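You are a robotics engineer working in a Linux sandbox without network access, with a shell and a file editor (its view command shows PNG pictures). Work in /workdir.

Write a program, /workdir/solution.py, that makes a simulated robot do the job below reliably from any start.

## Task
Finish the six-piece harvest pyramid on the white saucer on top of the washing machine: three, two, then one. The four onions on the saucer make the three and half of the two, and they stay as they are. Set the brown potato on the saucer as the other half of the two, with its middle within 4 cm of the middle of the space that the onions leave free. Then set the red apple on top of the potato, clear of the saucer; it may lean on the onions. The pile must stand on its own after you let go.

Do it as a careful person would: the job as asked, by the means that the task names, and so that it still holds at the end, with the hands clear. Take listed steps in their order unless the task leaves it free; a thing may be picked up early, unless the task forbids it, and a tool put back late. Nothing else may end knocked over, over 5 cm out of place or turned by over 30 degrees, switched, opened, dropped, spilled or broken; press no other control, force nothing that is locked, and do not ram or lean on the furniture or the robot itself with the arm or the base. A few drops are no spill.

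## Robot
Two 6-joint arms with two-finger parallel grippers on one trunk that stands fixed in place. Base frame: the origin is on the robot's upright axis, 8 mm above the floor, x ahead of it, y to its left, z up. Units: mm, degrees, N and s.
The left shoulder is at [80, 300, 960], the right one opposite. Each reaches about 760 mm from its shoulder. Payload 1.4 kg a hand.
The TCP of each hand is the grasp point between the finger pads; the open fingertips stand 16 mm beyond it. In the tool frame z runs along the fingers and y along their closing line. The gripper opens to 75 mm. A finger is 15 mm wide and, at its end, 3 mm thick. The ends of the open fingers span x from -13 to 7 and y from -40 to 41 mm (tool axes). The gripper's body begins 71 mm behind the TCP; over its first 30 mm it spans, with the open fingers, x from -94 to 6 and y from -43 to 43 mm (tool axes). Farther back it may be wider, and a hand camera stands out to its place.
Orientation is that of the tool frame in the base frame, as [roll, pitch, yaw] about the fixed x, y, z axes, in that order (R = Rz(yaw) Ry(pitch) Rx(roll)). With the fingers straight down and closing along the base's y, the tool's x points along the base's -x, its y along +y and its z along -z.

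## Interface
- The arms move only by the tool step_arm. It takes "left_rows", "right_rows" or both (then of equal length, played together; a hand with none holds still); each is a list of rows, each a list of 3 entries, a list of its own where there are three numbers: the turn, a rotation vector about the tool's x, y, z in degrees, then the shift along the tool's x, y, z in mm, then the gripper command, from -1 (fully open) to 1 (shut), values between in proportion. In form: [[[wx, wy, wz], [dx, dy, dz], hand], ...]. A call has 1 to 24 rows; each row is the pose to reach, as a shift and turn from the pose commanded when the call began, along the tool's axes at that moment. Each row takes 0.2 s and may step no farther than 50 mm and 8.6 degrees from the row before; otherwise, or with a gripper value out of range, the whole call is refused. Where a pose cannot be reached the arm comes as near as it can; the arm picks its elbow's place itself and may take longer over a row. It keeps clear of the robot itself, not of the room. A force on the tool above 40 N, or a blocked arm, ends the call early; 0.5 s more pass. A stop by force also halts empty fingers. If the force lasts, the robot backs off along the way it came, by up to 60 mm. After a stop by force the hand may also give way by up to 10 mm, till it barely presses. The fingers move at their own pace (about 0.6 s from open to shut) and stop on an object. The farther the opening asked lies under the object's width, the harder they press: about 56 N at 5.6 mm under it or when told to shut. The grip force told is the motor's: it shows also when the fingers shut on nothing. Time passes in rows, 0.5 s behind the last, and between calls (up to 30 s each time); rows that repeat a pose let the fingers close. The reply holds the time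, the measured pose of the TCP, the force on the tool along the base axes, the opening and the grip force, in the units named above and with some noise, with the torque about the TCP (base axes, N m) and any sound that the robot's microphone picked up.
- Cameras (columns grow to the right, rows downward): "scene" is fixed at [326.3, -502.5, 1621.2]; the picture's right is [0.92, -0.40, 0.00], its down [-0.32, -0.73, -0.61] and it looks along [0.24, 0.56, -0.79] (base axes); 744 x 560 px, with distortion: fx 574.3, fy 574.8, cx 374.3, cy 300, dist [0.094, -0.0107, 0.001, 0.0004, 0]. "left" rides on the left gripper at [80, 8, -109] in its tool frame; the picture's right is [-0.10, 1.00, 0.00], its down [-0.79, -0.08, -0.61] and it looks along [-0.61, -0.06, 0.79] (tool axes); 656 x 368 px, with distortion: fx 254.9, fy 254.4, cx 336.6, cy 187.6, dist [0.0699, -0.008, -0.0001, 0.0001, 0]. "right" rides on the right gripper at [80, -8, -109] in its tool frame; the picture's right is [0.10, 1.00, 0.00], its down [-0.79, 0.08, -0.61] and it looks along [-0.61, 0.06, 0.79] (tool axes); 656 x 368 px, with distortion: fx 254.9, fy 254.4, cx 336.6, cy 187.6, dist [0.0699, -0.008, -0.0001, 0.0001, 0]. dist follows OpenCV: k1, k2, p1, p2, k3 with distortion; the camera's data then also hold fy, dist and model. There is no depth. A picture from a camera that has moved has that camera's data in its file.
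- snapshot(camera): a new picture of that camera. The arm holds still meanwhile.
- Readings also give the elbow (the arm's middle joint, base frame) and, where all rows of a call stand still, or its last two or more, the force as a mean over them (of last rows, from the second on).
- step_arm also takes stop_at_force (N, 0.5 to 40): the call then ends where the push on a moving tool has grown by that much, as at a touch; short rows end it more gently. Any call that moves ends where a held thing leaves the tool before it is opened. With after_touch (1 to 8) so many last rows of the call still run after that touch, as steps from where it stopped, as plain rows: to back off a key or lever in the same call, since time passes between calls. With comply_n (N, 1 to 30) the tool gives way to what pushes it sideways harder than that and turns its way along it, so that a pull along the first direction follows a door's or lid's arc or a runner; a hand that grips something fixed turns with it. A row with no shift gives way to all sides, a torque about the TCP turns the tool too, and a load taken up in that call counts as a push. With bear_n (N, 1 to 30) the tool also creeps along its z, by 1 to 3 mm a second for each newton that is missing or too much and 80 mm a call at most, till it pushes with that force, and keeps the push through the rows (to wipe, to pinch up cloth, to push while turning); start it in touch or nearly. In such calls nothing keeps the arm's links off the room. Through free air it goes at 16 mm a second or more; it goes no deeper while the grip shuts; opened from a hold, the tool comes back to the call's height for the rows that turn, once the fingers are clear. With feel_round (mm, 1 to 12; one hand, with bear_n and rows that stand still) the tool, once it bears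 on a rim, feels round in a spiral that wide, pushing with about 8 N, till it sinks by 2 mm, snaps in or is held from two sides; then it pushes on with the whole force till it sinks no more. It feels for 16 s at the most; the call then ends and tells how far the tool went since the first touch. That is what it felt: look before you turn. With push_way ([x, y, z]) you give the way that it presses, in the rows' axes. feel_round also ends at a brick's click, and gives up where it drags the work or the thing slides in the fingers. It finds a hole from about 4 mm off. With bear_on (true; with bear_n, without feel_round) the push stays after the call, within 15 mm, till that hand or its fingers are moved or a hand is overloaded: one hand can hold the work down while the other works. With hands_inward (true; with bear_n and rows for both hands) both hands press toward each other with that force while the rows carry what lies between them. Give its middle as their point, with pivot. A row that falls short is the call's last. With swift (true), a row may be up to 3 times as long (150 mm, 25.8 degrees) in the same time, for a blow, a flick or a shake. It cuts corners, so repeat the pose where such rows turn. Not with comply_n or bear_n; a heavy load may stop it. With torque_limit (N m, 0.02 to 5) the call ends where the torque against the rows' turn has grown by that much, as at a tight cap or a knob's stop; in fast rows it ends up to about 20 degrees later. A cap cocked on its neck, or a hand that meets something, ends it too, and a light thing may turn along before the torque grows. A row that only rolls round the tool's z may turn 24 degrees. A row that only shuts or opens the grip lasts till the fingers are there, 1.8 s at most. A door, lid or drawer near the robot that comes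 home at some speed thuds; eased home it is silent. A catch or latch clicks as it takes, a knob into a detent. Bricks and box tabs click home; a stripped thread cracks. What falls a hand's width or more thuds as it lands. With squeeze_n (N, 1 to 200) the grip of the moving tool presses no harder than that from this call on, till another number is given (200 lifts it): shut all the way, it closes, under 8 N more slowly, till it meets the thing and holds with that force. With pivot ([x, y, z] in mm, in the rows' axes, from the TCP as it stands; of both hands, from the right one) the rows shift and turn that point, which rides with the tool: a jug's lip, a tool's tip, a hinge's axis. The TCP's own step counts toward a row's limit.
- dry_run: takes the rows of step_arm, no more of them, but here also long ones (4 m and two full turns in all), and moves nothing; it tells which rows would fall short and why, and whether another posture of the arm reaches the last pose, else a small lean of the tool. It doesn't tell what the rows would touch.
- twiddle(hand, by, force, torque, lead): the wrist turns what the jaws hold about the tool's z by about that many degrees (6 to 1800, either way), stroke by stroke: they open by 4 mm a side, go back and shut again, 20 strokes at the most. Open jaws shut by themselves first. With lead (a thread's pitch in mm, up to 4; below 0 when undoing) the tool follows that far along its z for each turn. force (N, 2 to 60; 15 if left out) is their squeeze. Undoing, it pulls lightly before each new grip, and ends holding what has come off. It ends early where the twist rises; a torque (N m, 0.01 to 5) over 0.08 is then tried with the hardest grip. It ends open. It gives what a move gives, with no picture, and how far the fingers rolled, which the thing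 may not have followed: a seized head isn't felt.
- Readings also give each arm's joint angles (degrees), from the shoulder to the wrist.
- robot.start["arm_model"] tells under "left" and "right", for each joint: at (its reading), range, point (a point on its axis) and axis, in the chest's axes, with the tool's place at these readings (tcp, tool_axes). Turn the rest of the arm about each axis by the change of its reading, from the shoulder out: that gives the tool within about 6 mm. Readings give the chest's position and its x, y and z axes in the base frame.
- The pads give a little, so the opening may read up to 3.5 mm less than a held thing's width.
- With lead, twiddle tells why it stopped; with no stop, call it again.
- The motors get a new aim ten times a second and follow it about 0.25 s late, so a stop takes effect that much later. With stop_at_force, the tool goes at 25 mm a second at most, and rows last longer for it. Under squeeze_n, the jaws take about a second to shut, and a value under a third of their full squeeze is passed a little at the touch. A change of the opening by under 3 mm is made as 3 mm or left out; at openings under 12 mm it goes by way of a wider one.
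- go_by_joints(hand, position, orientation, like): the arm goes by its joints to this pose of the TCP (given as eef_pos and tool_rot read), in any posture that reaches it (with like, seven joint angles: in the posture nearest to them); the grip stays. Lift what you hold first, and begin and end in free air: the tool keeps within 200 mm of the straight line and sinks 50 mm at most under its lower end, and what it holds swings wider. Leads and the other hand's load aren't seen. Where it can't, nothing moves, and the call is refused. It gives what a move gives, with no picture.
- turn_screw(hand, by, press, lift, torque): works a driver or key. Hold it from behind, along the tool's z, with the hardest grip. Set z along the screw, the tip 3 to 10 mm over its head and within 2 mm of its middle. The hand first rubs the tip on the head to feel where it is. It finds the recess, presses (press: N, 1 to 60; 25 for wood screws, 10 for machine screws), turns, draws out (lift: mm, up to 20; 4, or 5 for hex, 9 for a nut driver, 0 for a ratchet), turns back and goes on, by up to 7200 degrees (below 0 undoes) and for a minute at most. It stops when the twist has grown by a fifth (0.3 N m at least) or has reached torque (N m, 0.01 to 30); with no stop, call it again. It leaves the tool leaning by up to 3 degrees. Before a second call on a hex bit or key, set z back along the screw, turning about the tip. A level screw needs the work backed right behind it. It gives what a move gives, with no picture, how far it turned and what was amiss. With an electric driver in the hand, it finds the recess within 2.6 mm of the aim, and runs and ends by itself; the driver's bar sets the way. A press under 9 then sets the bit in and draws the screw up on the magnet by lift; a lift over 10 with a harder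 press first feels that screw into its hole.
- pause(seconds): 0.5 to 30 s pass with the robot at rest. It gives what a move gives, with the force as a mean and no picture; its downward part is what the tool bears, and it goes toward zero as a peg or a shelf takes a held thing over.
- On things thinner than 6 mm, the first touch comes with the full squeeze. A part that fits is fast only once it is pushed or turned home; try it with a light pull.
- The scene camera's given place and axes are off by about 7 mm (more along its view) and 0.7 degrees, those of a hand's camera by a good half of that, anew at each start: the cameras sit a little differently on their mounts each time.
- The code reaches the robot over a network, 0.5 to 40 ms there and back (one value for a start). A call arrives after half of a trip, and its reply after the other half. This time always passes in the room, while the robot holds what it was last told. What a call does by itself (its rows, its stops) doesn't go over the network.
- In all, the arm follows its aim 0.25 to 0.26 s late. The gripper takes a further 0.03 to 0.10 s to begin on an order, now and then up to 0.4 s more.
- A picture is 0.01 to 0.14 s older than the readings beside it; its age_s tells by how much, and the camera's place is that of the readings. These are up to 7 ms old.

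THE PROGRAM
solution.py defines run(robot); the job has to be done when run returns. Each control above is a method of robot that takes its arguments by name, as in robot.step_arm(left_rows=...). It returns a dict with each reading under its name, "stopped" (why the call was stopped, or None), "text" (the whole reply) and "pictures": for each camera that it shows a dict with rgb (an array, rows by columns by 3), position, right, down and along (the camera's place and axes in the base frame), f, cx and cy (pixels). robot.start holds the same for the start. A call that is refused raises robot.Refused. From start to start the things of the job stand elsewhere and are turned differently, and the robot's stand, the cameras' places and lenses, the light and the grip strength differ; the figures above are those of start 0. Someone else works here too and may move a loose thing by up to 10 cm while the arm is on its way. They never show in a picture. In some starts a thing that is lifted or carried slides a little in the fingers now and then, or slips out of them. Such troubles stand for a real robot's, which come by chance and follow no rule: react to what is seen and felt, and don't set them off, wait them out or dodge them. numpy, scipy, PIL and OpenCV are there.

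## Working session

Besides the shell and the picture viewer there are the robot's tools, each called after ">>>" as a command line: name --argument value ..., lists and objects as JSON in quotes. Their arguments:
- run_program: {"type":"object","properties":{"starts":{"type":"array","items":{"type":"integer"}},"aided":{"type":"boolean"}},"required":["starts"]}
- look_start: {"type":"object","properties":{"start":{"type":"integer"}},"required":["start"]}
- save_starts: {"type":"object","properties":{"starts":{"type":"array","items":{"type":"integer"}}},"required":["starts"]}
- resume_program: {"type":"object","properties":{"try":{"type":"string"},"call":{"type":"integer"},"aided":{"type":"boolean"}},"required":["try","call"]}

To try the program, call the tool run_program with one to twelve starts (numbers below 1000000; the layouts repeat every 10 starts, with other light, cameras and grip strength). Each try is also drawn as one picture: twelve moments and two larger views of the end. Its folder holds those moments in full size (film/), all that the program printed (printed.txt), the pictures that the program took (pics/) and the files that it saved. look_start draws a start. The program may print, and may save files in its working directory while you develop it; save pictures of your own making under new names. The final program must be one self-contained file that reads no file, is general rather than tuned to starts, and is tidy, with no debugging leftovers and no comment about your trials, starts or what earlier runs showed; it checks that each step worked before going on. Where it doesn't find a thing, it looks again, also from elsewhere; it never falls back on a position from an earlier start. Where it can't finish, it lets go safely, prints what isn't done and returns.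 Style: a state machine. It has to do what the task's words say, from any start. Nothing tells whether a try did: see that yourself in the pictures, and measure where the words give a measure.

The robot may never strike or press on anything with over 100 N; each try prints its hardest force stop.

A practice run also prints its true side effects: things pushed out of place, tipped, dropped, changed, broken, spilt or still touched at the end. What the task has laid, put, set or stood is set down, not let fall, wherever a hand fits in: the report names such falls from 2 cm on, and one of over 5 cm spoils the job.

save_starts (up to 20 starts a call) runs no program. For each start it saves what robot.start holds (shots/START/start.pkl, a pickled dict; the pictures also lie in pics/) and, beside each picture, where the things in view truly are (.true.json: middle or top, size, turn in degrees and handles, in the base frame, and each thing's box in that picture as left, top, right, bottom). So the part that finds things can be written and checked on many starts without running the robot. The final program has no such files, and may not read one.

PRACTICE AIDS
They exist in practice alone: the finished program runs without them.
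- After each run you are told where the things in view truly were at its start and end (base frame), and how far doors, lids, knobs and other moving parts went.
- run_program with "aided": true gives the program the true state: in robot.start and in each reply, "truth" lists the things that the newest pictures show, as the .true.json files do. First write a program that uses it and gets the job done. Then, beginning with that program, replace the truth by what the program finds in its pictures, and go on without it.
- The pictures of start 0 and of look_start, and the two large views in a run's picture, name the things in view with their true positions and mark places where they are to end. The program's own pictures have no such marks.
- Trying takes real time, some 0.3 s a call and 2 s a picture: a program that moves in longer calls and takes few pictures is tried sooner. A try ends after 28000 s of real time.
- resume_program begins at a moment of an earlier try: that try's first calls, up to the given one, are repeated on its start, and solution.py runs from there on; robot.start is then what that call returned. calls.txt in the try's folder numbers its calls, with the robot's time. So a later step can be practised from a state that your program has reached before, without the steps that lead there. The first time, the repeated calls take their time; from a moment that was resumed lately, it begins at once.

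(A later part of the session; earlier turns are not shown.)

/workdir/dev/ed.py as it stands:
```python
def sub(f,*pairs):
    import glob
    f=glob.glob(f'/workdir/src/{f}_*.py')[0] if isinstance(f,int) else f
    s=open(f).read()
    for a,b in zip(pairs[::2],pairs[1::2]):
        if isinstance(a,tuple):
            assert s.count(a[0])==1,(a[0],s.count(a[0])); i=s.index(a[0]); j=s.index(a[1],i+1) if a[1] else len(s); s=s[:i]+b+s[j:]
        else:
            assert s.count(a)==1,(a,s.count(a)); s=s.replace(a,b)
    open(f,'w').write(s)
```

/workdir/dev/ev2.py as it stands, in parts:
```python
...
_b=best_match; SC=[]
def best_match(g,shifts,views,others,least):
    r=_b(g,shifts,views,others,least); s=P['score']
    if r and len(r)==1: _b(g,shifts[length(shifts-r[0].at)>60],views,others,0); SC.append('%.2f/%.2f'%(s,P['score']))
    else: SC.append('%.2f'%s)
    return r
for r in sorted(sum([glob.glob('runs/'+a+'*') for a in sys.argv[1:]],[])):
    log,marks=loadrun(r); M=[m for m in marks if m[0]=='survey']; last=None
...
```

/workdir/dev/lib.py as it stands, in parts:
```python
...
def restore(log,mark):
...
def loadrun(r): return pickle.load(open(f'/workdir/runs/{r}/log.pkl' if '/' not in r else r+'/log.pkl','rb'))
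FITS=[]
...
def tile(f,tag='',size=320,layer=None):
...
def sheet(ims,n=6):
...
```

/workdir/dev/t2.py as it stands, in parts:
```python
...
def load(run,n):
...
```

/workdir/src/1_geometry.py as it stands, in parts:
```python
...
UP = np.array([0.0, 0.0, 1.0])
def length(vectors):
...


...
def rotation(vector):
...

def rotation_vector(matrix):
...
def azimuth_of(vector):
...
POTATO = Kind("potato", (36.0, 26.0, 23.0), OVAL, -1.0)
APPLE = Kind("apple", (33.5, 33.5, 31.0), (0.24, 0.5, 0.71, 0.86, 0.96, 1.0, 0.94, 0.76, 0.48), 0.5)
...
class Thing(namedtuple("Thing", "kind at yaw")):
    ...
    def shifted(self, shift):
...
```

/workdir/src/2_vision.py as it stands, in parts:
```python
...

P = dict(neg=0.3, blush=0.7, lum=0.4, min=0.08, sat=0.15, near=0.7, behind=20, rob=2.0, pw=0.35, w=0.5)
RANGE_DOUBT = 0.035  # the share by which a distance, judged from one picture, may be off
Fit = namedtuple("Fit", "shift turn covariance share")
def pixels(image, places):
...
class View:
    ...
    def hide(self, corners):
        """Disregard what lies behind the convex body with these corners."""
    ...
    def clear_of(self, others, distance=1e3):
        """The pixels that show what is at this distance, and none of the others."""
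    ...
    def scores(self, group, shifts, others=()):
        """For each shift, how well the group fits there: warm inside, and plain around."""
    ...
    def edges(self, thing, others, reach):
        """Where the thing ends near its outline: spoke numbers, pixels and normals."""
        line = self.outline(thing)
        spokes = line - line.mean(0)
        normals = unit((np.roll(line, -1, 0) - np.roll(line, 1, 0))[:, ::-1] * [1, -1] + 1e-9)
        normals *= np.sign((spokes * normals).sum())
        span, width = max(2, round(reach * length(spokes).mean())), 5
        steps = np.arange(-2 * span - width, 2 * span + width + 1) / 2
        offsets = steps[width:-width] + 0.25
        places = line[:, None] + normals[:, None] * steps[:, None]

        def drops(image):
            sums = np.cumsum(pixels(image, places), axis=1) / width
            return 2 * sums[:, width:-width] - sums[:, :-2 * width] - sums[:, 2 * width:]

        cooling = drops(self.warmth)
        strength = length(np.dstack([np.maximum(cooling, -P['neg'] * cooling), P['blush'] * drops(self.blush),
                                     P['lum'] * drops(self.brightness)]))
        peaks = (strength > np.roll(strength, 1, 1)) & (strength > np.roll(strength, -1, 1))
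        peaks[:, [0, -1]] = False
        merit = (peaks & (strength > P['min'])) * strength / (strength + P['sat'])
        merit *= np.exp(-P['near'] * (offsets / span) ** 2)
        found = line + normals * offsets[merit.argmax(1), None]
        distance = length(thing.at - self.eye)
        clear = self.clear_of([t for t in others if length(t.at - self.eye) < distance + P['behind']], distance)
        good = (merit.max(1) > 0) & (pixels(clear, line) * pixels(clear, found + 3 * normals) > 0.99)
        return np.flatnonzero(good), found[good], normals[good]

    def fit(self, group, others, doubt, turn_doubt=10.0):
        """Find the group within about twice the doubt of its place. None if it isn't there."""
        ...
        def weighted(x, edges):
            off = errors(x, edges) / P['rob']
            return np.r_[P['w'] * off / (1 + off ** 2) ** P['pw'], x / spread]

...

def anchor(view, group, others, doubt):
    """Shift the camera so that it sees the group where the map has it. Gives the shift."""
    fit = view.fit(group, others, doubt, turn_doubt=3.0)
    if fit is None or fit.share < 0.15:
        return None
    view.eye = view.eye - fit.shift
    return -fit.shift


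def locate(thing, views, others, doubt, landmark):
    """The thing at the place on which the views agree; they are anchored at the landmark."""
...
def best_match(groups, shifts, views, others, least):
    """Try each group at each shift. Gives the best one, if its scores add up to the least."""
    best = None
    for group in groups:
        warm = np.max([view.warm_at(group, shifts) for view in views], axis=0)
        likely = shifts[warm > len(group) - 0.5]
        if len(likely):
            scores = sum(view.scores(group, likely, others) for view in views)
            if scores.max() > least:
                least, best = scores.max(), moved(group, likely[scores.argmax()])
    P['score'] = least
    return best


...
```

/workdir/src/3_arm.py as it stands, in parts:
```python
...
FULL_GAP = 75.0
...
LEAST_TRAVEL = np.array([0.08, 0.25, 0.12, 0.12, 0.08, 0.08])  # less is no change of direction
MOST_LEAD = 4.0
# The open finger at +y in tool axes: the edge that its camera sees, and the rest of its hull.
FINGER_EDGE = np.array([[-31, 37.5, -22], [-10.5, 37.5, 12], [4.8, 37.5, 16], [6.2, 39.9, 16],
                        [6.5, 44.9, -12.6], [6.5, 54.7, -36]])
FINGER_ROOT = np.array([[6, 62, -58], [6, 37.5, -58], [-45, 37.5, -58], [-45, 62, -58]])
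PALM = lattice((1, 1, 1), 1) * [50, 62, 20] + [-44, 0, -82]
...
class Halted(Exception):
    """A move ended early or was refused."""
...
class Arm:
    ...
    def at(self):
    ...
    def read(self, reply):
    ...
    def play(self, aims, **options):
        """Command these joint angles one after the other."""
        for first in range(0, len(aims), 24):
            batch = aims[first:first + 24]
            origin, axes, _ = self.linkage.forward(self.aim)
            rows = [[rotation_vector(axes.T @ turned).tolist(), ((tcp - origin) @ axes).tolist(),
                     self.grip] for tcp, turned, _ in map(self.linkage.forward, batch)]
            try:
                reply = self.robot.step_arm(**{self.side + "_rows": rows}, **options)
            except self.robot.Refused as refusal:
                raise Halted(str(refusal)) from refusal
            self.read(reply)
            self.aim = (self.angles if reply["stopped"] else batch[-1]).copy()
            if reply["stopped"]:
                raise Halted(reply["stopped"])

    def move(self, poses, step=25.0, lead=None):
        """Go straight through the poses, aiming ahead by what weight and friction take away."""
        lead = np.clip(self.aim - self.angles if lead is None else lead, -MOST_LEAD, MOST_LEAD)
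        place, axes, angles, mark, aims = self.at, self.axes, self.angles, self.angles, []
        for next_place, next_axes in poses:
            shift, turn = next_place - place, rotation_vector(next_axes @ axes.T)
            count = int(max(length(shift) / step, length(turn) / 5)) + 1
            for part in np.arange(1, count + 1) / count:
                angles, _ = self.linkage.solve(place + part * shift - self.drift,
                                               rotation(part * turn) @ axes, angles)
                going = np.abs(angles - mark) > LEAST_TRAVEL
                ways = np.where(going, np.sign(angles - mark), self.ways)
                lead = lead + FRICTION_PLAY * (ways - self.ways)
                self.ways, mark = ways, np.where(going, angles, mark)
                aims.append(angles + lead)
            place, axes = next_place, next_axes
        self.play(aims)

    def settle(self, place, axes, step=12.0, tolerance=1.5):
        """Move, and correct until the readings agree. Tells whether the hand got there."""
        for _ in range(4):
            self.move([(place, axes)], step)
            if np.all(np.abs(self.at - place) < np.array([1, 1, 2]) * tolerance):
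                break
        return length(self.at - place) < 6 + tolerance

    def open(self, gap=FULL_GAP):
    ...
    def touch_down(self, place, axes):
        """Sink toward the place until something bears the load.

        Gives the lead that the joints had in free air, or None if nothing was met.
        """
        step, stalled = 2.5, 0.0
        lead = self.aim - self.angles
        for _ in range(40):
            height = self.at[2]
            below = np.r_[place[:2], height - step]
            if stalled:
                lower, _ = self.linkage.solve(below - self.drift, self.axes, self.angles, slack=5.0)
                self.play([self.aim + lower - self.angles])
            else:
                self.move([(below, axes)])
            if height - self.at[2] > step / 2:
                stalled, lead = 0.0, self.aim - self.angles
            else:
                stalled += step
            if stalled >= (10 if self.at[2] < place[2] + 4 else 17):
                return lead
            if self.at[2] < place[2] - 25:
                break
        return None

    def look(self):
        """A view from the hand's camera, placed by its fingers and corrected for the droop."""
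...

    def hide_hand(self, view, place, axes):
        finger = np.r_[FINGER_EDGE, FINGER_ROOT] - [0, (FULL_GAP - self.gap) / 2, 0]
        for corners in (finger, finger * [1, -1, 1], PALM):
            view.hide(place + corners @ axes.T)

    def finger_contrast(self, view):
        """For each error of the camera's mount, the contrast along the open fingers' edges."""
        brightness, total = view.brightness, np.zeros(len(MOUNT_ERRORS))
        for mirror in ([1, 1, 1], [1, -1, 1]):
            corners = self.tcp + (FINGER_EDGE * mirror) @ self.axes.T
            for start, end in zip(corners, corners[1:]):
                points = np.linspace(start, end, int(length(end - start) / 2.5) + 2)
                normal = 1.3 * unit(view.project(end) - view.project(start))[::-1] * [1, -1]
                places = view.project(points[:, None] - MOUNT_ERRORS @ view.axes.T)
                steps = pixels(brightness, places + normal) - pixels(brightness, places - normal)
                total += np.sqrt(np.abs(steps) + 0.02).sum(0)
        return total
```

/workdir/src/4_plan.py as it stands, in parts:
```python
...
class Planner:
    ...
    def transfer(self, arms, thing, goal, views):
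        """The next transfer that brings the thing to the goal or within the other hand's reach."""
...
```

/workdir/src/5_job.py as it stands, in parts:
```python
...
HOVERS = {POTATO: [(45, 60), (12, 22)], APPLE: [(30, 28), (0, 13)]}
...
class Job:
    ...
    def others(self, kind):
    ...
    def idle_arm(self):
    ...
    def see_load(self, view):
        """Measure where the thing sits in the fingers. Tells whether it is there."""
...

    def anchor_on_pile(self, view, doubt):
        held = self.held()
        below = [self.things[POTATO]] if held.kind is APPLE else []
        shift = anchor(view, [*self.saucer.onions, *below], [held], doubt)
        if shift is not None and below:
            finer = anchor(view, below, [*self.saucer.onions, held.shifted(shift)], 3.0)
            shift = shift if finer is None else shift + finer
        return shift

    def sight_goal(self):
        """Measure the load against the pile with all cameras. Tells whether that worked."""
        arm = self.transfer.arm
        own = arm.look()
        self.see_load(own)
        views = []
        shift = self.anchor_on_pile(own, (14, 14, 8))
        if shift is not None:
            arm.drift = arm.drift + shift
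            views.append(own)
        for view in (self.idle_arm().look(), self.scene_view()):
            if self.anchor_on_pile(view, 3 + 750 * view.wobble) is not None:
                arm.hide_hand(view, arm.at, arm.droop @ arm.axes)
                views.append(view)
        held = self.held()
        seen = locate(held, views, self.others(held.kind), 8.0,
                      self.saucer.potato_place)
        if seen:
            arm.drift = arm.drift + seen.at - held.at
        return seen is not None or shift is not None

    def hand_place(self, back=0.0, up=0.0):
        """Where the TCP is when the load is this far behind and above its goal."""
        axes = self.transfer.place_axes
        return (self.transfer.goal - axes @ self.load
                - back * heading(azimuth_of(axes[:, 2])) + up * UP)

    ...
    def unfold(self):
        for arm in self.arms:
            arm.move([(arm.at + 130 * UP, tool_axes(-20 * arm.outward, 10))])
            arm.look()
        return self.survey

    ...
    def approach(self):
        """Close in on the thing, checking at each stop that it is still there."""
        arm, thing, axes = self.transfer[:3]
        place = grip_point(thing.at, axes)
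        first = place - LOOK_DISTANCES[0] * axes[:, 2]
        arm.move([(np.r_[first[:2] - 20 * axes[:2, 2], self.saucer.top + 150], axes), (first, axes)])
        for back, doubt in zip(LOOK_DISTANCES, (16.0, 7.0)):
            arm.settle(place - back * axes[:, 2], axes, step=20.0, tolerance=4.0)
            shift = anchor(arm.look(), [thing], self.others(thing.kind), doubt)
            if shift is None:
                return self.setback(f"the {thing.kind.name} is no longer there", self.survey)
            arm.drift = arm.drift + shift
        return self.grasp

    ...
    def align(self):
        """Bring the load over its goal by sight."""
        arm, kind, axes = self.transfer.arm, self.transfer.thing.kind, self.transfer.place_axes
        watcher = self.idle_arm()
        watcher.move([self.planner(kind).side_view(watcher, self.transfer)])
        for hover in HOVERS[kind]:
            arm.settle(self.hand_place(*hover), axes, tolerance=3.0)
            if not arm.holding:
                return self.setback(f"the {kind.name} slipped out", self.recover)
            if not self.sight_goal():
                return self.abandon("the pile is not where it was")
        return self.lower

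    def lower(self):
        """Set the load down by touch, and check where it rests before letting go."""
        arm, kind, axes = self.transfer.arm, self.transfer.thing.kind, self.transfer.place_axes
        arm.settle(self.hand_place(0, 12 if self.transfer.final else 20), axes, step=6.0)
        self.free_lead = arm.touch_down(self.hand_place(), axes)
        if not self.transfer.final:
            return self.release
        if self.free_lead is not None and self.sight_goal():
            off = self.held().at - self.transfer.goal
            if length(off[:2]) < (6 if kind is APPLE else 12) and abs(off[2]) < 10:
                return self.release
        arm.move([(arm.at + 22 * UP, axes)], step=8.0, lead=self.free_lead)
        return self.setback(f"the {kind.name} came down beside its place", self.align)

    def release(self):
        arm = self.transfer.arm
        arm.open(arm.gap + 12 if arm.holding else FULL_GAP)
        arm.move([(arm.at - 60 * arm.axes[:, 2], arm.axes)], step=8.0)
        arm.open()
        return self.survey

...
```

```bash
cd /workdir && python3 - <<'E'
exec(open('dev/ed.py').read())
sub(2, ("P = dict(", "RANGE_DOUBT"), "",
 ("        strength = length(np.dstack", "        peaks = (str"),
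 """        strength = length(np.dstack([np.maximum(cooling, -0.3 * cooling), 0.7 * drops(self.blush),
                                     0.4 * drops(self.brightness)]))
""",
 "P['min']", "0.08", "P['sat']", "0.15", "P['near']", "0.7",
 ("        clear = self.clear_of([t for t in others if", "        return np.flatnonzero(good)"),
 """        in_front = [other for other in others if length(other.at - self.eye) < distance + 20]
        clear = self.clear_of(in_front, distance)
        good = merit.any(1) & (pixels(clear, line) * pixels(clear, found + 3 * normals) > 0.99)
""",
 "P['rob']", "2", "P['w']", "0.5", "P['pw']", "0.35", "    P['score'] = least\n", "",
 "def anchor(view, group, others, doubt):", "def anchor(view, group, others, doubt, least_share=0.15):",
 "fit.share < 0.15:", "fit.share < least_share or length(fit.shift / doubt) > 2.3:")
sub(3, ("            self.aim = (self.angles if reply", "    def move("),
"""            if reply["stopped"]:
                self.aim = self.angles
                raise Halted(reply["stopped"])
            self.aim = self.angles + np.clip(batch[-1] - self.angles, -MOST_LEAD, MOST_LEAD)

""",
 "np.clip(self.aim - self.angles if lead is None else lead, -MOST_LEAD, MOST_LEAD)", "self.aim - self.angles if lead is None else lead",
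 "MOST_LEAD = 4.0", "MOST_LEAD = 4.0  # a joint that trails by more has had its aim taken back by the robot",
 '"""Move, and correct until the readings agree. Tells whether the hand got there."""', '"""Move, and correct until the readings agree."""',
 "        return length(self.at - place) < 6 + tolerance\n",
 """        if length(self.at - place) > 10 + tolerance:
            raise Halted("the hand does not get to its place")
""",
 ("            if stalled >= (10 if", "                return lead"),
 """            wrist_yields = rotation_vector(axes.T @ self.axes)[1] < -1.3
            if stalled >= (5 if wrist_yields else 12 if self.at[2] < place[2] + 4 else 17):
""")
sub(5, ("    def anchor_on_pile", "    def hand_place"),
'''    def anchor_on_pile(self, view, doubt):
        """Anchor the view on the pile, and on the potato above all if it is to bear the load."""
        held = self.held()
        below = [self.things[POTATO]] if held.kind is APPLE else []
        shift = anchor(view, [*self.saucer.onions, *below], [held], doubt)
        if shift is not None and below:
            finer = anchor(view, below, [*self.saucer.onions, held.shifted(shift)], 3.0)
            shift = None if finer is None else shift + finer
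        return shift

    def sight_goal(self, doubt):
        """Measure the load against the pile with both hands' cameras. Tells whether that worked."""
        arm = self.transfer.arm
        own, side = arm.look(), self.idle_arm().look()
        self.see_load(own)
        views = []
        shift = self.anchor_on_pile(own, doubt)
        if shift is not None:
            arm.drift = arm.drift + shift
            views.append(own)
        if self.anchor_on_pile(side, 22.0) is not None:
            arm.hide_hand(side, arm.at, arm.droop @ arm.axes)
            views.append(side)
        held = self.held()
        seen = locate(held, views, self.others(held.kind), np.minimum(doubt, 8.0),
                      self.saucer.potato_place)
        if seen:
            arm.drift = arm.drift + seen.at - held.at
        return seen is not None or shift is not None

''',
 ("        for hover in HOVERS[kind]:", "            arm.settle(self.hand_place(*hover)"), "        for hover, doubt in zip(HOVERS[kind], ((17, 17, 8), 4.0)):\n",
 "            if not self.sight_goal():", "            if not self.sight_goal(doubt):",
 ("        if self.free_lead is not None and self.sight_goal():", "            off = self.held()"),
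 """        if self.free_lead is not None:
            if kind is APPLE:
                self.sight_goal(2.5)
            else:
                self.see_load(arm.look())
""",
 "self.others(thing.kind), doubt)\n            if shift is None:", "self.others(thing.kind), doubt, least_share=0.4)\n            if shift is None:",
 ("        arm.open(arm.gap + 12", "        return self.survey"),
 """        arm.open(arm.gap + 17 if arm.holding else FULL_GAP)
        arm.move([(arm.at - 60 * arm.axes[:, 2], arm.axes)], step=8.0)
        arm.open()
""")
sub('dev/ev2.py', ("def best_match", "for r in sorted"), '''def sc(r,views,others): return sum(v.scores(r,np.zeros((1,3)),others)[0] for v in views) if r else 0
def best_match(g,shifts,views,others,least):
    r=_b(g,shifts,views,others,least); s=sc(r,views,others)
    if r and len(r)==1: SC.append('%s%.2f/%.2f'%(r[0].kind.name[0],s,sc(_b(g,shifts[length(shifts-r[0].at)>60],views,others,0),views,others)))
    else: SC.append('%.2f'%s)
    return r
''')
E
cat > dev/ev3.py <<'E'
# replay the sight sequences with carried-over drift
exec(open('/workdir/dev/lib.py').read())
import os
def sequences(prefixes):
    S=[]
    for r in sorted(sum([glob.glob('/workdir/runs/'+a+'*') for a in prefixes],[])):
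        log,marks=loadrun(r); seq=[]
        for k,m in enumerate(marks):
            if m[0]=='sight_goal':
                seq.append(([log[0]]+log[m[1]:m[1]+3],(m[0],1,m[2])))
                if marks[k-1][0]=='lower': S.append((r[-2:],seq)); seq=[]
            elif m[0]!='lower': seq=[]
    return [s for s in S if not(s[0]=='40' and pickle.loads(s[1][0][1][2])['transfer'][1][0]=='apple')]
def ev(S,doubts=((17,17,8),4.,2.5),show=True):
    E={'apple':[],'potato':[]}
    for tag,seq in S:
        prev=None; o=[]
        for (log,m),d in zip(seq,doubts):
            j=restore(log,m); FITS.clear()
            if prev: j.transfer.arm.drift,j.load=prev
            ok=j.sight_goal(d); prev=j.transfer.arm.drift,j.load; h=j.held(); t=j.truth; c=lambda n:np.array(t[n]['centre'])
            e=h.at-j.things[POTATO].at-(c('apple')-c('potato')) if h.kind is APPLE else h.at-j.saucer.middle-(c('potato')-c('pot saucer')-14*UP)
            o.append(np.r_[e@rotation(azimuth_of(j.transfer.place_axes[:,2])*UP),ok*1+2*bool(FITS[-1]['r'] and FITS[-1]['r'].share>.25 and FITS[-1]['v'] is not FITS[0]['v'])])
        E[h.kind.name].append(o)
        if show: print(tag,h.kind.name[0],j.transfer.arm.side[0],*o)
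    for k,v in E.items(): v=np.array(v)[...,:3]; print(k,'mean',*v.mean(0),'sd',*v.std(0),'max',*np.abs(v).max(0))
if __name__=='__main__' and len(sys.argv)>1: ev(sequences(sys.argv[1:]))
E
time python3 dev/ev3.py 012
```

```text
40 p l [ 6.5  1.3 -0.   3. ] [ 4.6  1.2 -1.5  3. ] [ 4.   0.8 -2.   3. ]
41 p l [ 5.  -0.6 -1.7  3. ] [ 4.5 -1.3 -2.4  3. ] [ 2.3 -1.2 -2.   3. ]
41 a l [ 1.6  0.1 -1.9  3. ] [ 2.  -1.4 -2.3  3. ] [ 0.7 -0.8 -4.   3. ]
42 p l [ 4.7 -3.5  3.9  3. ] [ 0.1 -4.   3.1  3. ] [ 0.3 -4.9  1.7  3. ]
42 p l [ 5.7 -4.6  4.6  3. ] [-0.1 -4.4  3.3  3. ] [-1.1 -5.8  1.5  3. ]
42 p l [ 4.  -5.3  5.2  3. ] [-0.  -3.6  2.8  3. ] [-1.4 -4.7  1.8  3. ]
42 p l [ 1.6 -5.1  3.9  3. ] [ 0.3 -3.7  2.2  3. ] [ 0.4 -4.7  1.6  3. ]
42 a r [ 5.7 -2.   1.3  3. ] [ 7.9 -0.2  2.3  3. ] [8.4 0.5 4.6 3. ]
43 p l [ 7.5 -1.9  6.7  3. ] [ 4.5 -0.9  2.3  3. ] [ 3.7 -1.9  0.2  3. ]
43 a r [ 7.1 -2.5  0.6  3. ] [ 4.1 -3.1 -1.6  3. ] [ 3.9 -1.6 -1.1  3. ]
44 p l [10.7 -3.2  2.8  3. ] [ 9.  -2.8  1.9  3. ] [ 7.1 -2.   3.   3. ]
44 a l [ 7.3  4.6 -0.3  3. ] [ 6.   4.8 -3.7  3. ] [ 5.5  3.4 -2.8  3. ]
45 p l [ 5.2 -0.2  0.5  3. ] [2.1 0.7 0.8 3. ] [ 0.9 -0.4 -1.5  1. ]
45 a r [-2.7 -2.2 -1.6  3. ] [-2.9 -2.3 -1.9  3. ] [-4.5 -2.6 -2.2  3. ]
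46 p l [ 6.3 -2.7 -0.2  3. ] [ 4.9 -2.6 -1.6  3. ] [ 3.3 -4.6 -0.5  3. ]
46 a r [ 9.4 -0.7  0.1  3. ] [ 6.8 -0.2 -1.   3. ] [ 5.7  0.8 -1.3  3. ]
47 p l [0.6 0.7 4.8 3. ] [ 1.   2.7 -1.7  3. ] [ 2.2  3.3 -2.2  1. ]
47 a r [-0.3 -2.1 -0.7  3. ] [-1.4 -2.  -1.4  3. ] [-2.6 -1.3 -1.7  3. ]
48 p l [ 3.4 -2.1  3.   3. ] [ 2.4 -1.8  1.6  3. ] [ 5.5 -3.5  3.2  1. ]
48 p l [3.2 2.  0.5 3. ] [4.  0.1 1.8 3. ] [ 4.3 -0.1  1.1  1. ]
48 a l [ 5.1  3.8 -0.9  3. ] [ 4.4  3.8 -1.7  3. ] [ 3.1  4.4 -3.5  3. ]
48 a l [ 6.3  3.6 -1.8  3. ] [ 5.7  3.  -1.8  3. ] [ 3.5  3.5 -2.5  3. ]
49 p r [-0.4  6.3  0.   1. ] [-6.   1.6  3.4  1. ] [-9.  1.  9.  1.]
49 p r [-10.4   5.    1.    1. ] [-14.3   2.3   2.1   1. ] [-19.4   3.9   3.4   1. ]
49 a r [-3.   2.  -0.2  3. ] [-2.4 -1.7 -0.4  3. ] [-1.8 -1.1 -2.3  3. ]
apple mean [ 3.6  0.5 -0.5] [ 3.   0.1 -1.3] [ 2.2  0.5 -1.7] sd [4.2 2.7 1. ] [3.8 2.6 1.5] [3.9 2.3 2.3] max [9.4 4.6 1.9] [7.9 4.8 3.7] [8.4 4.4 4.6]
potato mean [ 3.6 -0.9  2.3] [ 1.1 -1.1  1.2] [ 0.2 -1.6  1.2] sd [4.6 3.4 2.4] [5.3 2.3 1.9] [6.4 3.  2.8] max [10.7  6.3  6.7] [14.3  4.4  3.4] [19.4  5.8  9. ]
real	0m56.310s
user	0m55.241s
sys	0m0.579s
```

```bash
cd /workdir && cat > dev/t6.py <<'E'
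import sys; A=sys.argv[1:]; sys.argv=sys.argv[:1]
exec(open('/workdir/dev/ev3.py').read())
S=sequences(['012']); pickle.dump(S,open('dev/S.pkl','wb'))
ims=[]
for tag,seq in S:
    log,m=seq[1]; j=restore(log,m)
    if j.transfer.thing.kind is not APPLE: continue
    FITS.clear(); j.sight_goal(4.); F=FITS
    if tag in A: ims+=[tile(F[i],tag+'.'+str(i),260) for i in (1,2,5,3,4,6)]
sheet(ims)
E
python3 dev/t6.py 42 44 45 46 43
```

```text
Traceback (most recent call last):
  File "/workdir/dev/t6.py", line 9, in <module>
    if tag in A: ims+=[tile(F[i],tag+'.'+str(i),260) for i in (1,2,5,3,4,6)]
                            ~^^^
IndexError: list index out of range
```

View /workdir/pics/a.png

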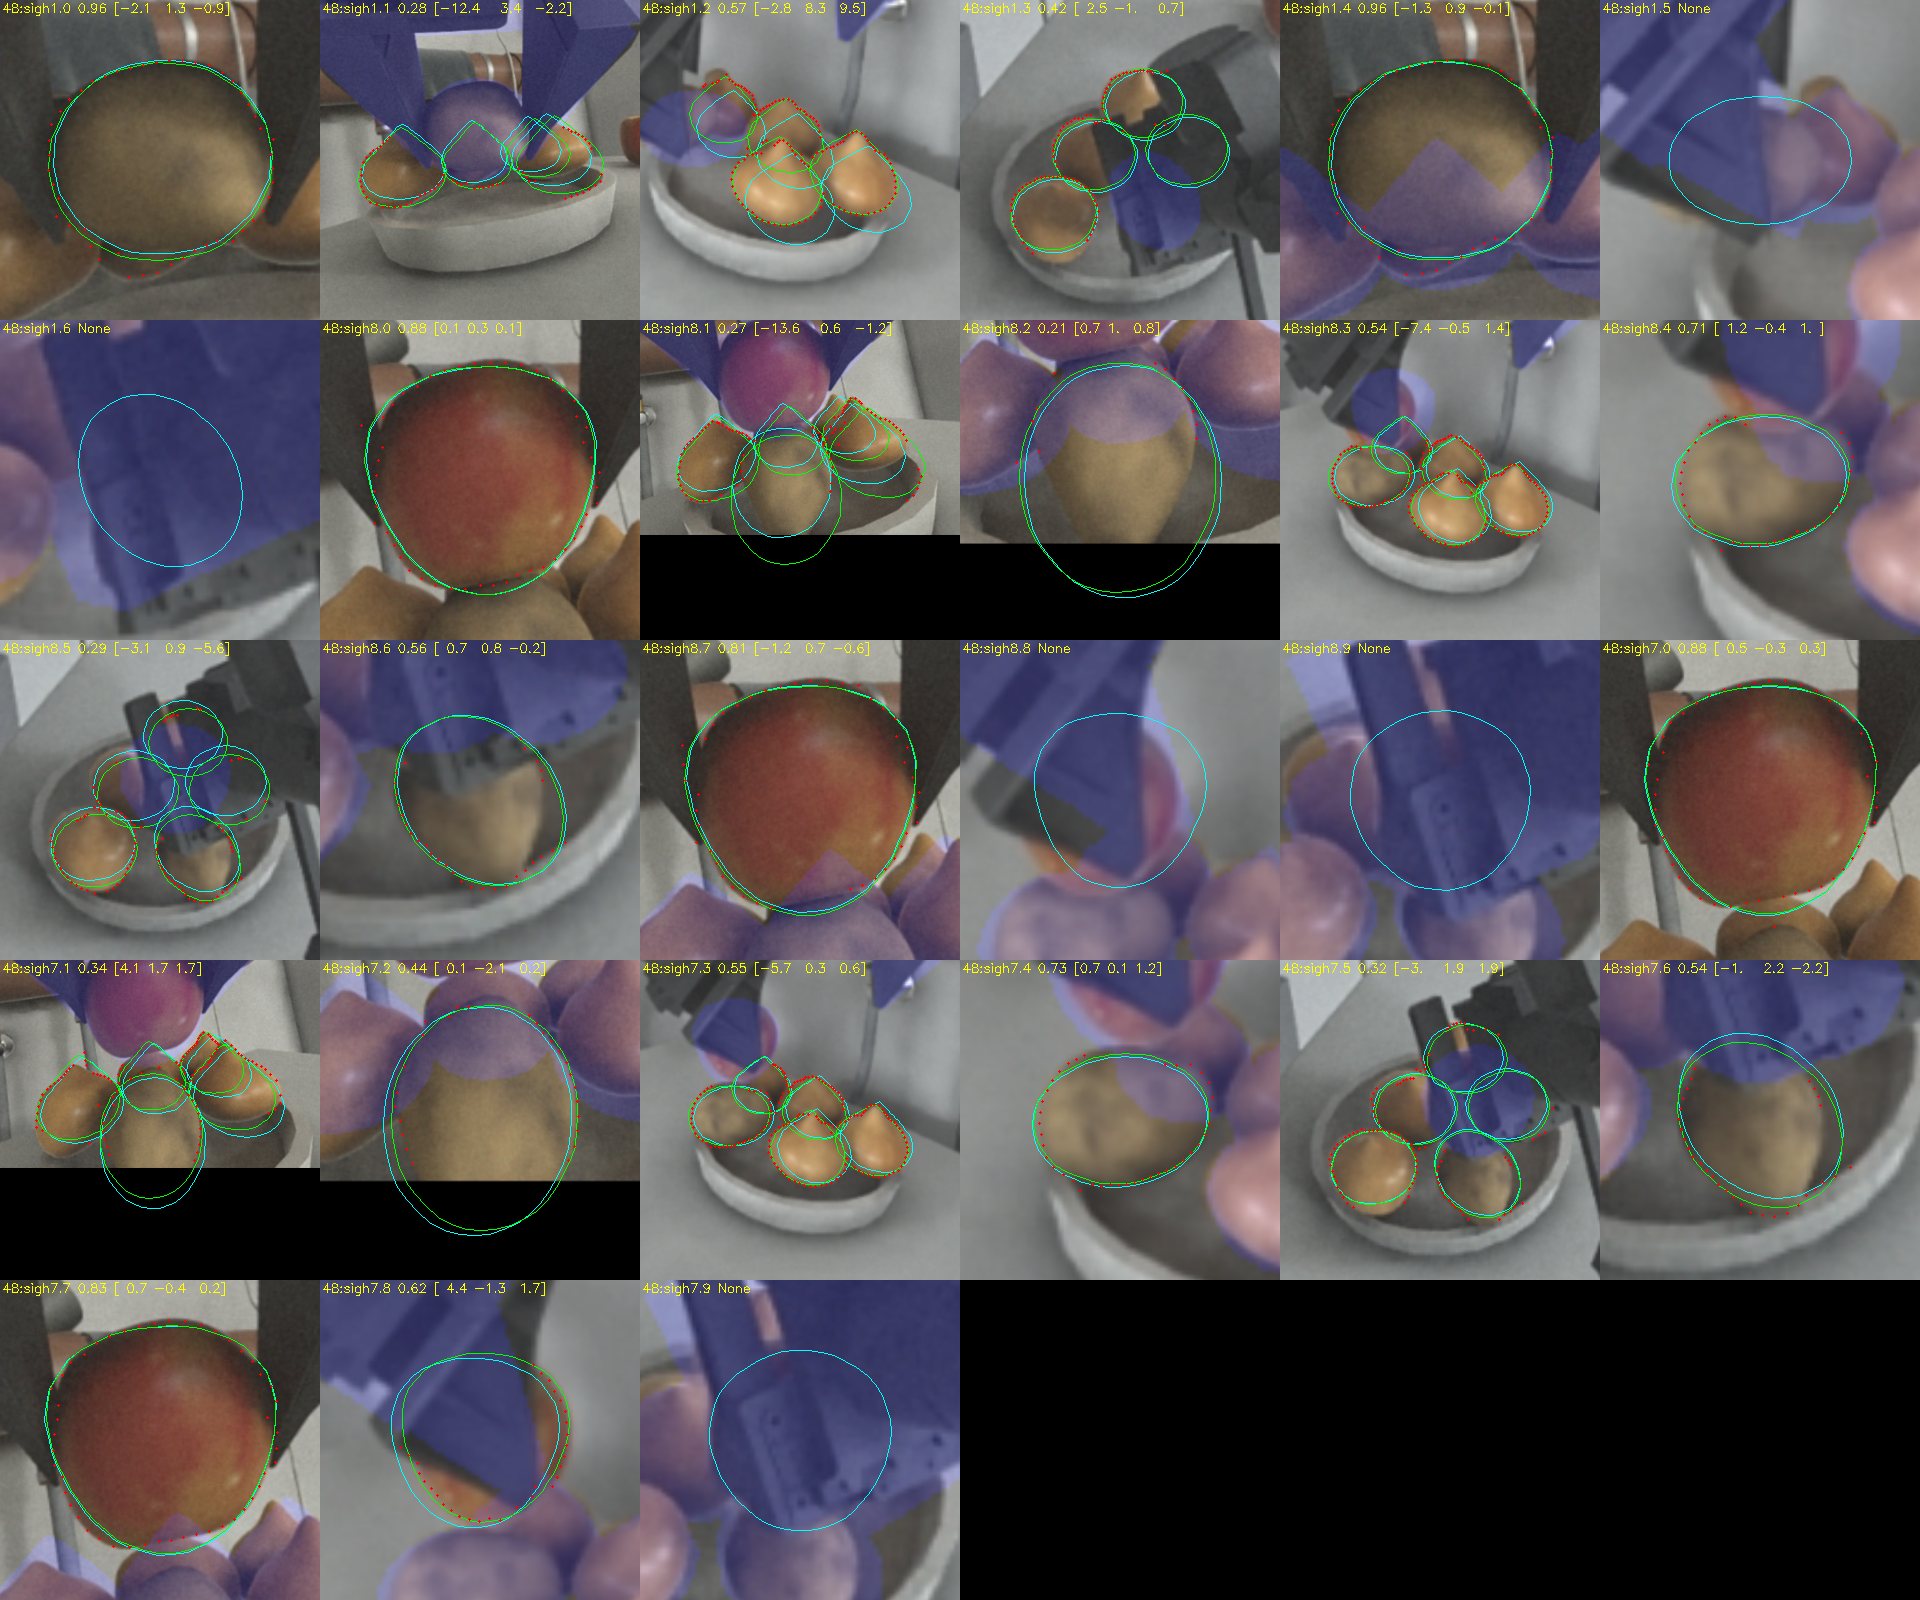

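```bash
cd /workdir && cat > dev/t6.py <<'E'
import sys; A=sys.argv[1:]; sys.argv=sys.argv[:1]
exec(open('/workdir/dev/ev3.py').read())
S=pickle.load(open('dev/S.pkl','rb'))
ims=[]
for tag,seq in S:
    log,m=seq[1]; j=restore(log,m)
    if j.transfer.thing.kind is not APPLE: continue
    FITS.clear(); j.sight_goal(4.); F=FITS
    print(tag,*[f"{'os'[f['v'] is not F[0]['v']]}{len(f['group'])}{f['group'][0].kind.name[0]}:"+(f"{f['r'].share:.2f}{f['r'].shift}" if f['r'] else 'None') for f in F])
    if tag in A: ims+=[tile(F[i],tag+'.'+str(i),240) for i in (1,2,3,4,-1)]
sheet(ims,5)
E
python3 dev/t6.py 42 44 45 46 43
```

```text
41 o1a:0.90[-0.1  0.2 -0.3] o5o:0.42[1.1 2.7 1.6] o1p:0.58[0.9 1.6 0.3] s5o:0.62[-18.    2.4  -3.3] s1p:0.85[-0.4 -0.2 -0.7] o1a:0.88[-0.  -0.  -0.1] s1a:0.65[1.8 0.5 2.2]
42 o1a:0.90[-0.2  0.4  0.2] o5o:0.37[3.8 8.  3.1] s5o:0.39[-20.2   0.1 -10.9] s1p:0.65[ 0.6 -1.4  2.9] s1a:0.65[4. 1. 2.]
43 o1a:0.98[-0.   0.2 -0.6] o5o:0.37[2.3 0.3 3.4] o1p:0.69[-0.2 -0.1 -0.3] s5o:0.42[-28.7   1.3 -11.2] s1p:0.81[-0.4  0.  -0.5] o1a:0.94[ 0.  -0.2  0.1] s1a:0.62[2.2 0.  1.2]
44 o1a:0.92[-0.7  0.1 -0.1] o5o:0.30[ 2.3 -0.7  2.6] o1p:0.56[ 0.2  0.  -0.8] s5o:0.53[-32.9 -10.5  -8.2] s1p:0.83[1.1 1.5 2.6] o1a:0.94[-0.1  0.   0. ] s1a:0.60[ 4.1 -0.6  1.9]
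45 o1a:0.92[-0.8  0.  -0.4] o5o:0.29[ 3.8  2.8 -1. ] o1p:0.50[1.6 0.8 0.7] s5o:0.40[-10.6   6.3  -5.5] s1p:0.65[ 0.4  0.7 -0.5] o1a:0.90[-0.1 -0.   0. ] s1a:0.62[6.3 2.7 0.1]
46 o1a:1.00[-0.3  0.1 -0.4] o5o:0.47[2.8 1.1 3.2] o1p:0.75[-0.4 -1.2 -0.6] s5o:0.39[-13.6   8.6 -10.4] s1p:0.83[-0.4 -0.5  0.3] o1a:1.00[-0.  -0.1  0. ] s1a:0.56[ 2.1 -0.2  1.2]
47 o1a:0.96[-0.2 -0.3  0.4] o5o:0.40[ 1.9  2.8 -3.5] o1p:0.60[ 1.2 -0.8  1.5] s5o:0.32[-1.8  8.7  9.8] s1p:0.62[ 0.1  0.4 -0.2] o1a:0.96[-0.1 -0.   0. ] s1a:0.65[ 3.5  1.7 -2.6]
48 o1a:0.88[ 0.5 -0.3  0.3] o5o:0.35[2.9 1.9 1.9] o1p:0.38[ 0.3 -1.8  0.3] s5o:0.54[-5.9  0.3  0.7] s1p:0.73[ 0.7 -0.   1. ] o1a:0.85[ 0.3 -0.2  0.1] s1a:0.62[ 2.7 -1.   2. ]
48 o1a:0.88[ 1.3 -0.9 -4.9] o5o:0.28[ 2.  -0.1  0.9] o1p:0.42[ 0.7 -1.4  0. ] s5o:0.56[-5.1 -0.4 -0.3] s1p:0.75[0.9 0.  1.4] o1a:0.79[ 0.3 -0.  -0.2] s1a:0.67[ 1.5 -0.5  0.8]
49 o1a:0.90[-0.3 -0.6 -0.1] o5o:0.32[-3.2 -0.9  0.7] o1p:0.65[0.3 2.7 0.6] s5o:0.33[ -8.3   0.1 -20.4] s1p:0.40[-2.3  0.4 -1.4] o1a:0.90[-0.1 -0.1  0. ] s1a:0.56[-0.6 -1.7  3.3]
```

View /workdir/pics/a.png

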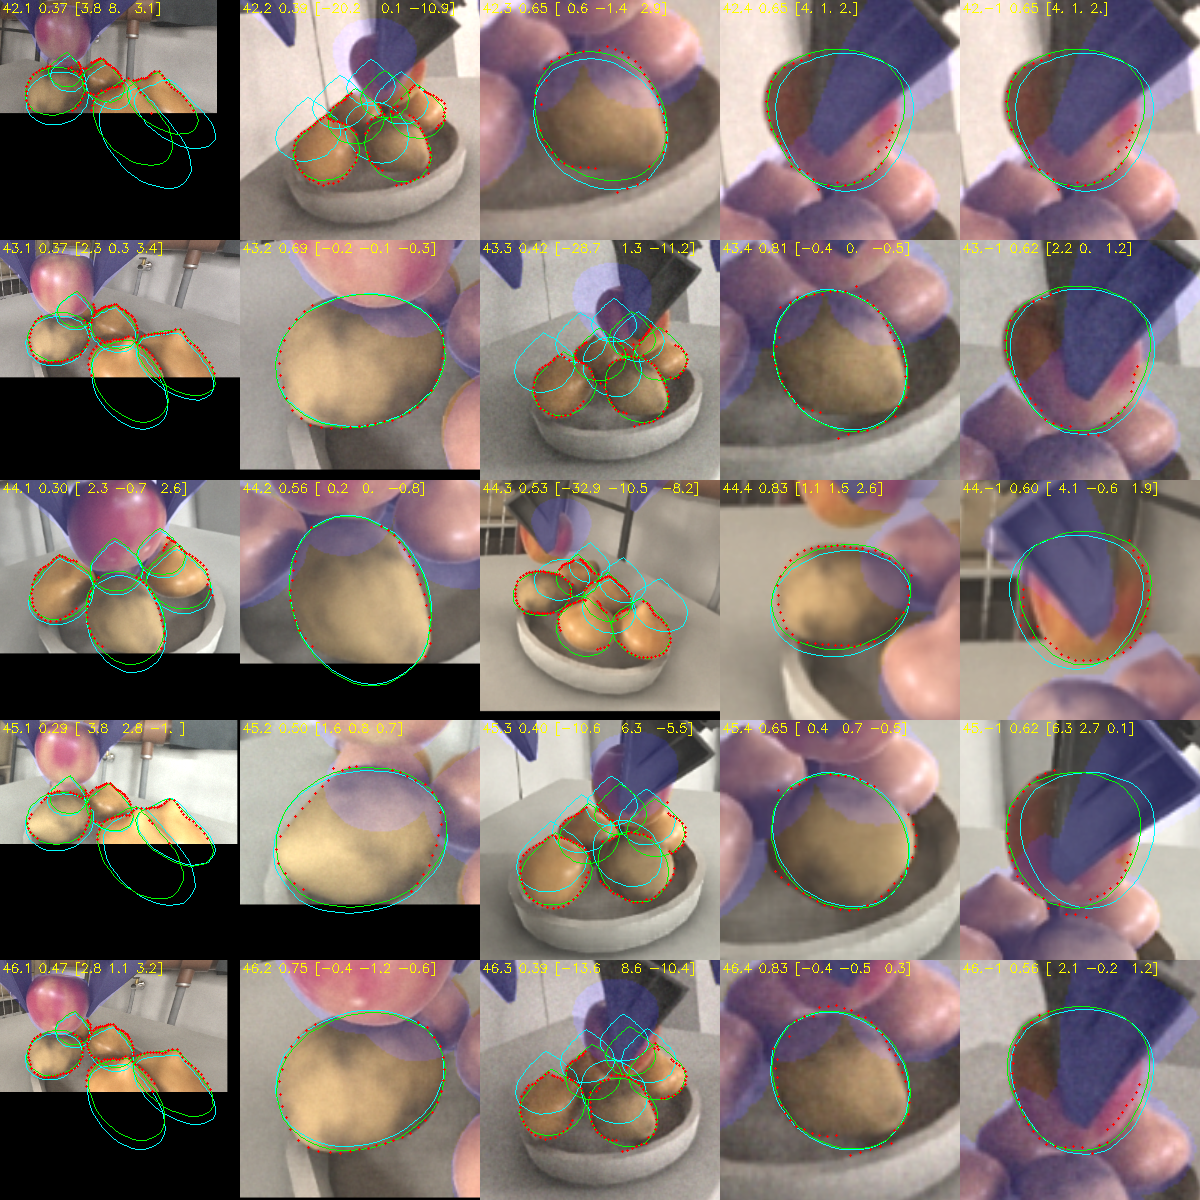

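```bash
cd /workdir && python3 - <<'E'
exec(open('dev/ed.py').read())
sub(2, " or length(fit.shift / doubt) > 2.3:", ":")
sub(3, ("    def hide_hand(self", "    def finger_contrast"),
'''    def hide_hand(self, view, place, axes, margin=0.0):
        finger = np.r_[FINGER_EDGE, FINGER_ROOT] - [0, (FULL_GAP - self.gap) / 2, 0]
        padding = margin * np.r_[np.eye(3), -np.eye(3)]
        for corners in (finger, finger * [1, -1, 1], PALM):
            view.hide(place + (corners[:, None] + padding).reshape(-1, 3) @ axes.T)

''')
sub(5, "arm.droop @ arm.axes)", "arm.droop @ arm.axes, margin=MM)",
 "least_share=0.4)\n            if shift is None:", "least_share=0.4)\n            if shift is None or length(shift) > 2.2 * doubt:")
E
cat > dev/t7.py <<'E'
import sys; A=sys.argv[1:]; sys.argv=sys.argv[:1]
exec(open('/workdir/dev/ev3.py').read())
S=pickle.load(open('dev/S.pkl','rb')); S=[s for i,s in enumerate(S) if i not in (4,5,6)]
for a in A:
    show=False; exec(a); print(a); ev(S,show=show)
E
(python3 dev/t7.py "MM=0" "MM=5" > o1 &  python3 dev/t7.py "MM=9" "MM=12;show=True" >o2; wait; cat o1 o2)
```

```text
MM=0
apple mean [ 3.6  0.5 -0.5] [ 2.6 -0.  -1.7] [ 1.4  0.6 -2.4] sd [4.2 2.7 1. ] [3.4 2.7 0.8] [3.3 2.3 0.9] max [9.4 4.6 1.9] [6.8 4.8 3.7] [5.7 4.4 4. ]
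potato mean [3.5 0.1 1.8] [ 1.4 -0.4  0.8] [ 0.4 -0.8  1.1] sd [5.1 3.  2.4] [5.9 2.1 2. ] [7.1 2.7 3.1] max [10.7  6.3  6.7] [14.3  4.   3.4] [19.4  4.9  9. ]
MM=5
apple mean [ 3.2  0.6 -0.6] [ 2.1  0.1 -1.9] [ 1.   0.6 -2.2] sd [3.9 2.6 0.9] [3.3 2.6 0.8] [3.4 2.3 0.8] max [7.3 4.6 1.7] [5.6 4.7 3.5] [5.6 4.6 3.6]
potato mean [3.5 0.1 1.8] [ 1.4 -0.5  0.6] [ 0.3 -0.9  1.1] sd [5.1 3.  2.4] [6.1 2.2 2. ] [7.2 2.7 3. ] max [10.7  6.3  6.8] [14.3  4.5  3.4] [19.4  4.7  9. ]
MM=9
apple mean [ 2.9  0.7 -0.7] [ 1.5  0.2 -1.9] [ 0.5  0.7 -2.5] sd [4.  2.6 0.8] [3.6 2.6 0.8] [3.8 2.3 1. ] max [7.2 4.5 1.7] [5.6 4.8 3.5] [7.2 4.6 4.5]
potato mean [ 3.4 -0.1  1.5] [ 1.4 -0.6  0.5] [ 0.5 -0.8  1.1] sd [4.8 3.2 2.6] [5.8 2.2 2.3] [7.2 2.6 3.1] max [10.4  6.3  6.9] [14.3  4.7  3.7] [19.4  4.   9. ]
MM=12;show=True
40 p l [ 4.8  0.2 -2.3  1. ] [ 3.6 -0.2 -2.4  1. ] [ 2.2 -0.5 -2.3  1. ]
41 p l [ 4.6 -0.4 -1.4  3. ] [ 2.2 -1.  -2.2  1. ] [ 1.2 -1.2 -1.8  1. ]
41 a l [ 1.2 -0.4 -3.2  1. ] [ 1.7 -1.3 -2.3  1. ] [-0.1 -0.9 -4.3  1. ]
42 p l [ 4.3 -3.5  4.3  3. ] [ 4.2 -2.6  5.   1. ] [ 5.  -3.2  3.3  1. ]
42 a r [ 4.2 -1.4  0.7  3. ] [-2.7 -0.3 -3.5  1. ] [-1.9  1.  -1.1  1. ]
43 p l [ 7.  -1.9  7.2  3. ] [ 3.6 -0.5  3.4  3. ] [ 3.7 -1.1  1.5  1. ]
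43 a r [ 6.1 -2.   0.4  3. ] [ 3.1 -2.8 -1.4  3. ] [ 3.5 -1.2 -1.5  3. ]
44 p l [10.8 -3.5  2.4  3. ] [11.3 -4.5 -1.   1. ] [ 9.9 -3.3  1.   1. ]
44 a l [ 6.9  3.8 -1.9  1. ] [ 5.1  4.8 -3.5  3. ] [ 4.9  3.2 -3.3  1. ]
45 p l [ 5.  -0.5 -0.   3. ] [ 4.7 -0.1 -0.4  1. ] [ 3.1 -0.4 -1.8  1. ]
45 a r [-3.5 -2.  -1.8  3. ] [-4.  -2.1 -2.1  3. ] [-7.4 -2.1 -2.5  1. ]
46 p l [ 5.8 -2.6  0.4  3. ] [ 3.4 -2.4 -0.7  3. ] [ 2.1 -4.   0.7  1. ]
46 a r [ 7.3  0.  -0.3  3. ] [ 5.5  0.2 -1.2  1. ] [ 5.9  1.1 -1.4  1. ]
47 p l [0.4 0.7 4.8 3. ] [ 1.3  2.1 -2.5  1. ] [ 2.4  3.  -2.4  1. ]
47 a r [-0.4 -2.  -0.8  3. ] [-1.8 -2.  -1.1  3. ] [-4.1 -1.4 -0.8  1. ]
48 p l [ 6.9 -2.   4.1  1. ] [ 5.8 -1.7  2.5  1. ] [ 8.  -3.2  3.4  1. ]
48 p l [2.4 2.  0.1 3. ] [3.8 0.  1.7 1. ] [ 4.2 -0.1  1.1  1. ]
48 a l [ 4.5  4.  -0.6  3. ] [ 4.   3.8 -1.6  1. ] [ 1.8  4.7 -3.3  1. ]
48 a l [ 6.3  3.7 -1.7  3. ] [ 6.1  3.  -1.6  1. ] [ 4.1  3.4 -2.6  3. ]
49 p r [-0.4  6.3  0.   1. ] [-6.   1.6  3.4  1. ] [-9.  1.  9.  1.]
49 p r [-10.4   5.    1.    1. ] [-14.3   2.3   2.1   1. ] [-19.4   3.9   3.4   1. ]
49 a r [-0.9  3.1 -3.1  1. ] [-1.1 -1.1 -2.3  1. ] [-0.8 -0.7 -3.6  1. ]
apple mean [ 3.2  0.7 -1.2] [ 1.6  0.2 -2.1] [ 0.6  0.7 -2.4] sd [3.6 2.5 1.3] [3.5 2.6 0.8] [4.  2.2 1.1] max [7.3 4.  3.2] [6.1 4.8 3.5] [7.4 4.7 4.3]
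potato mean [ 3.4 -0.   1.7] [ 2.  -0.6  0.7] [ 1.1 -0.7  1.3] sd [5.1 3.  2.7] [6.2 1.9 2.5] [7.6 2.4 3.1] max [10.8  6.3  7.2] [14.3  4.5  5. ] [19.4  4.   9. ]
```

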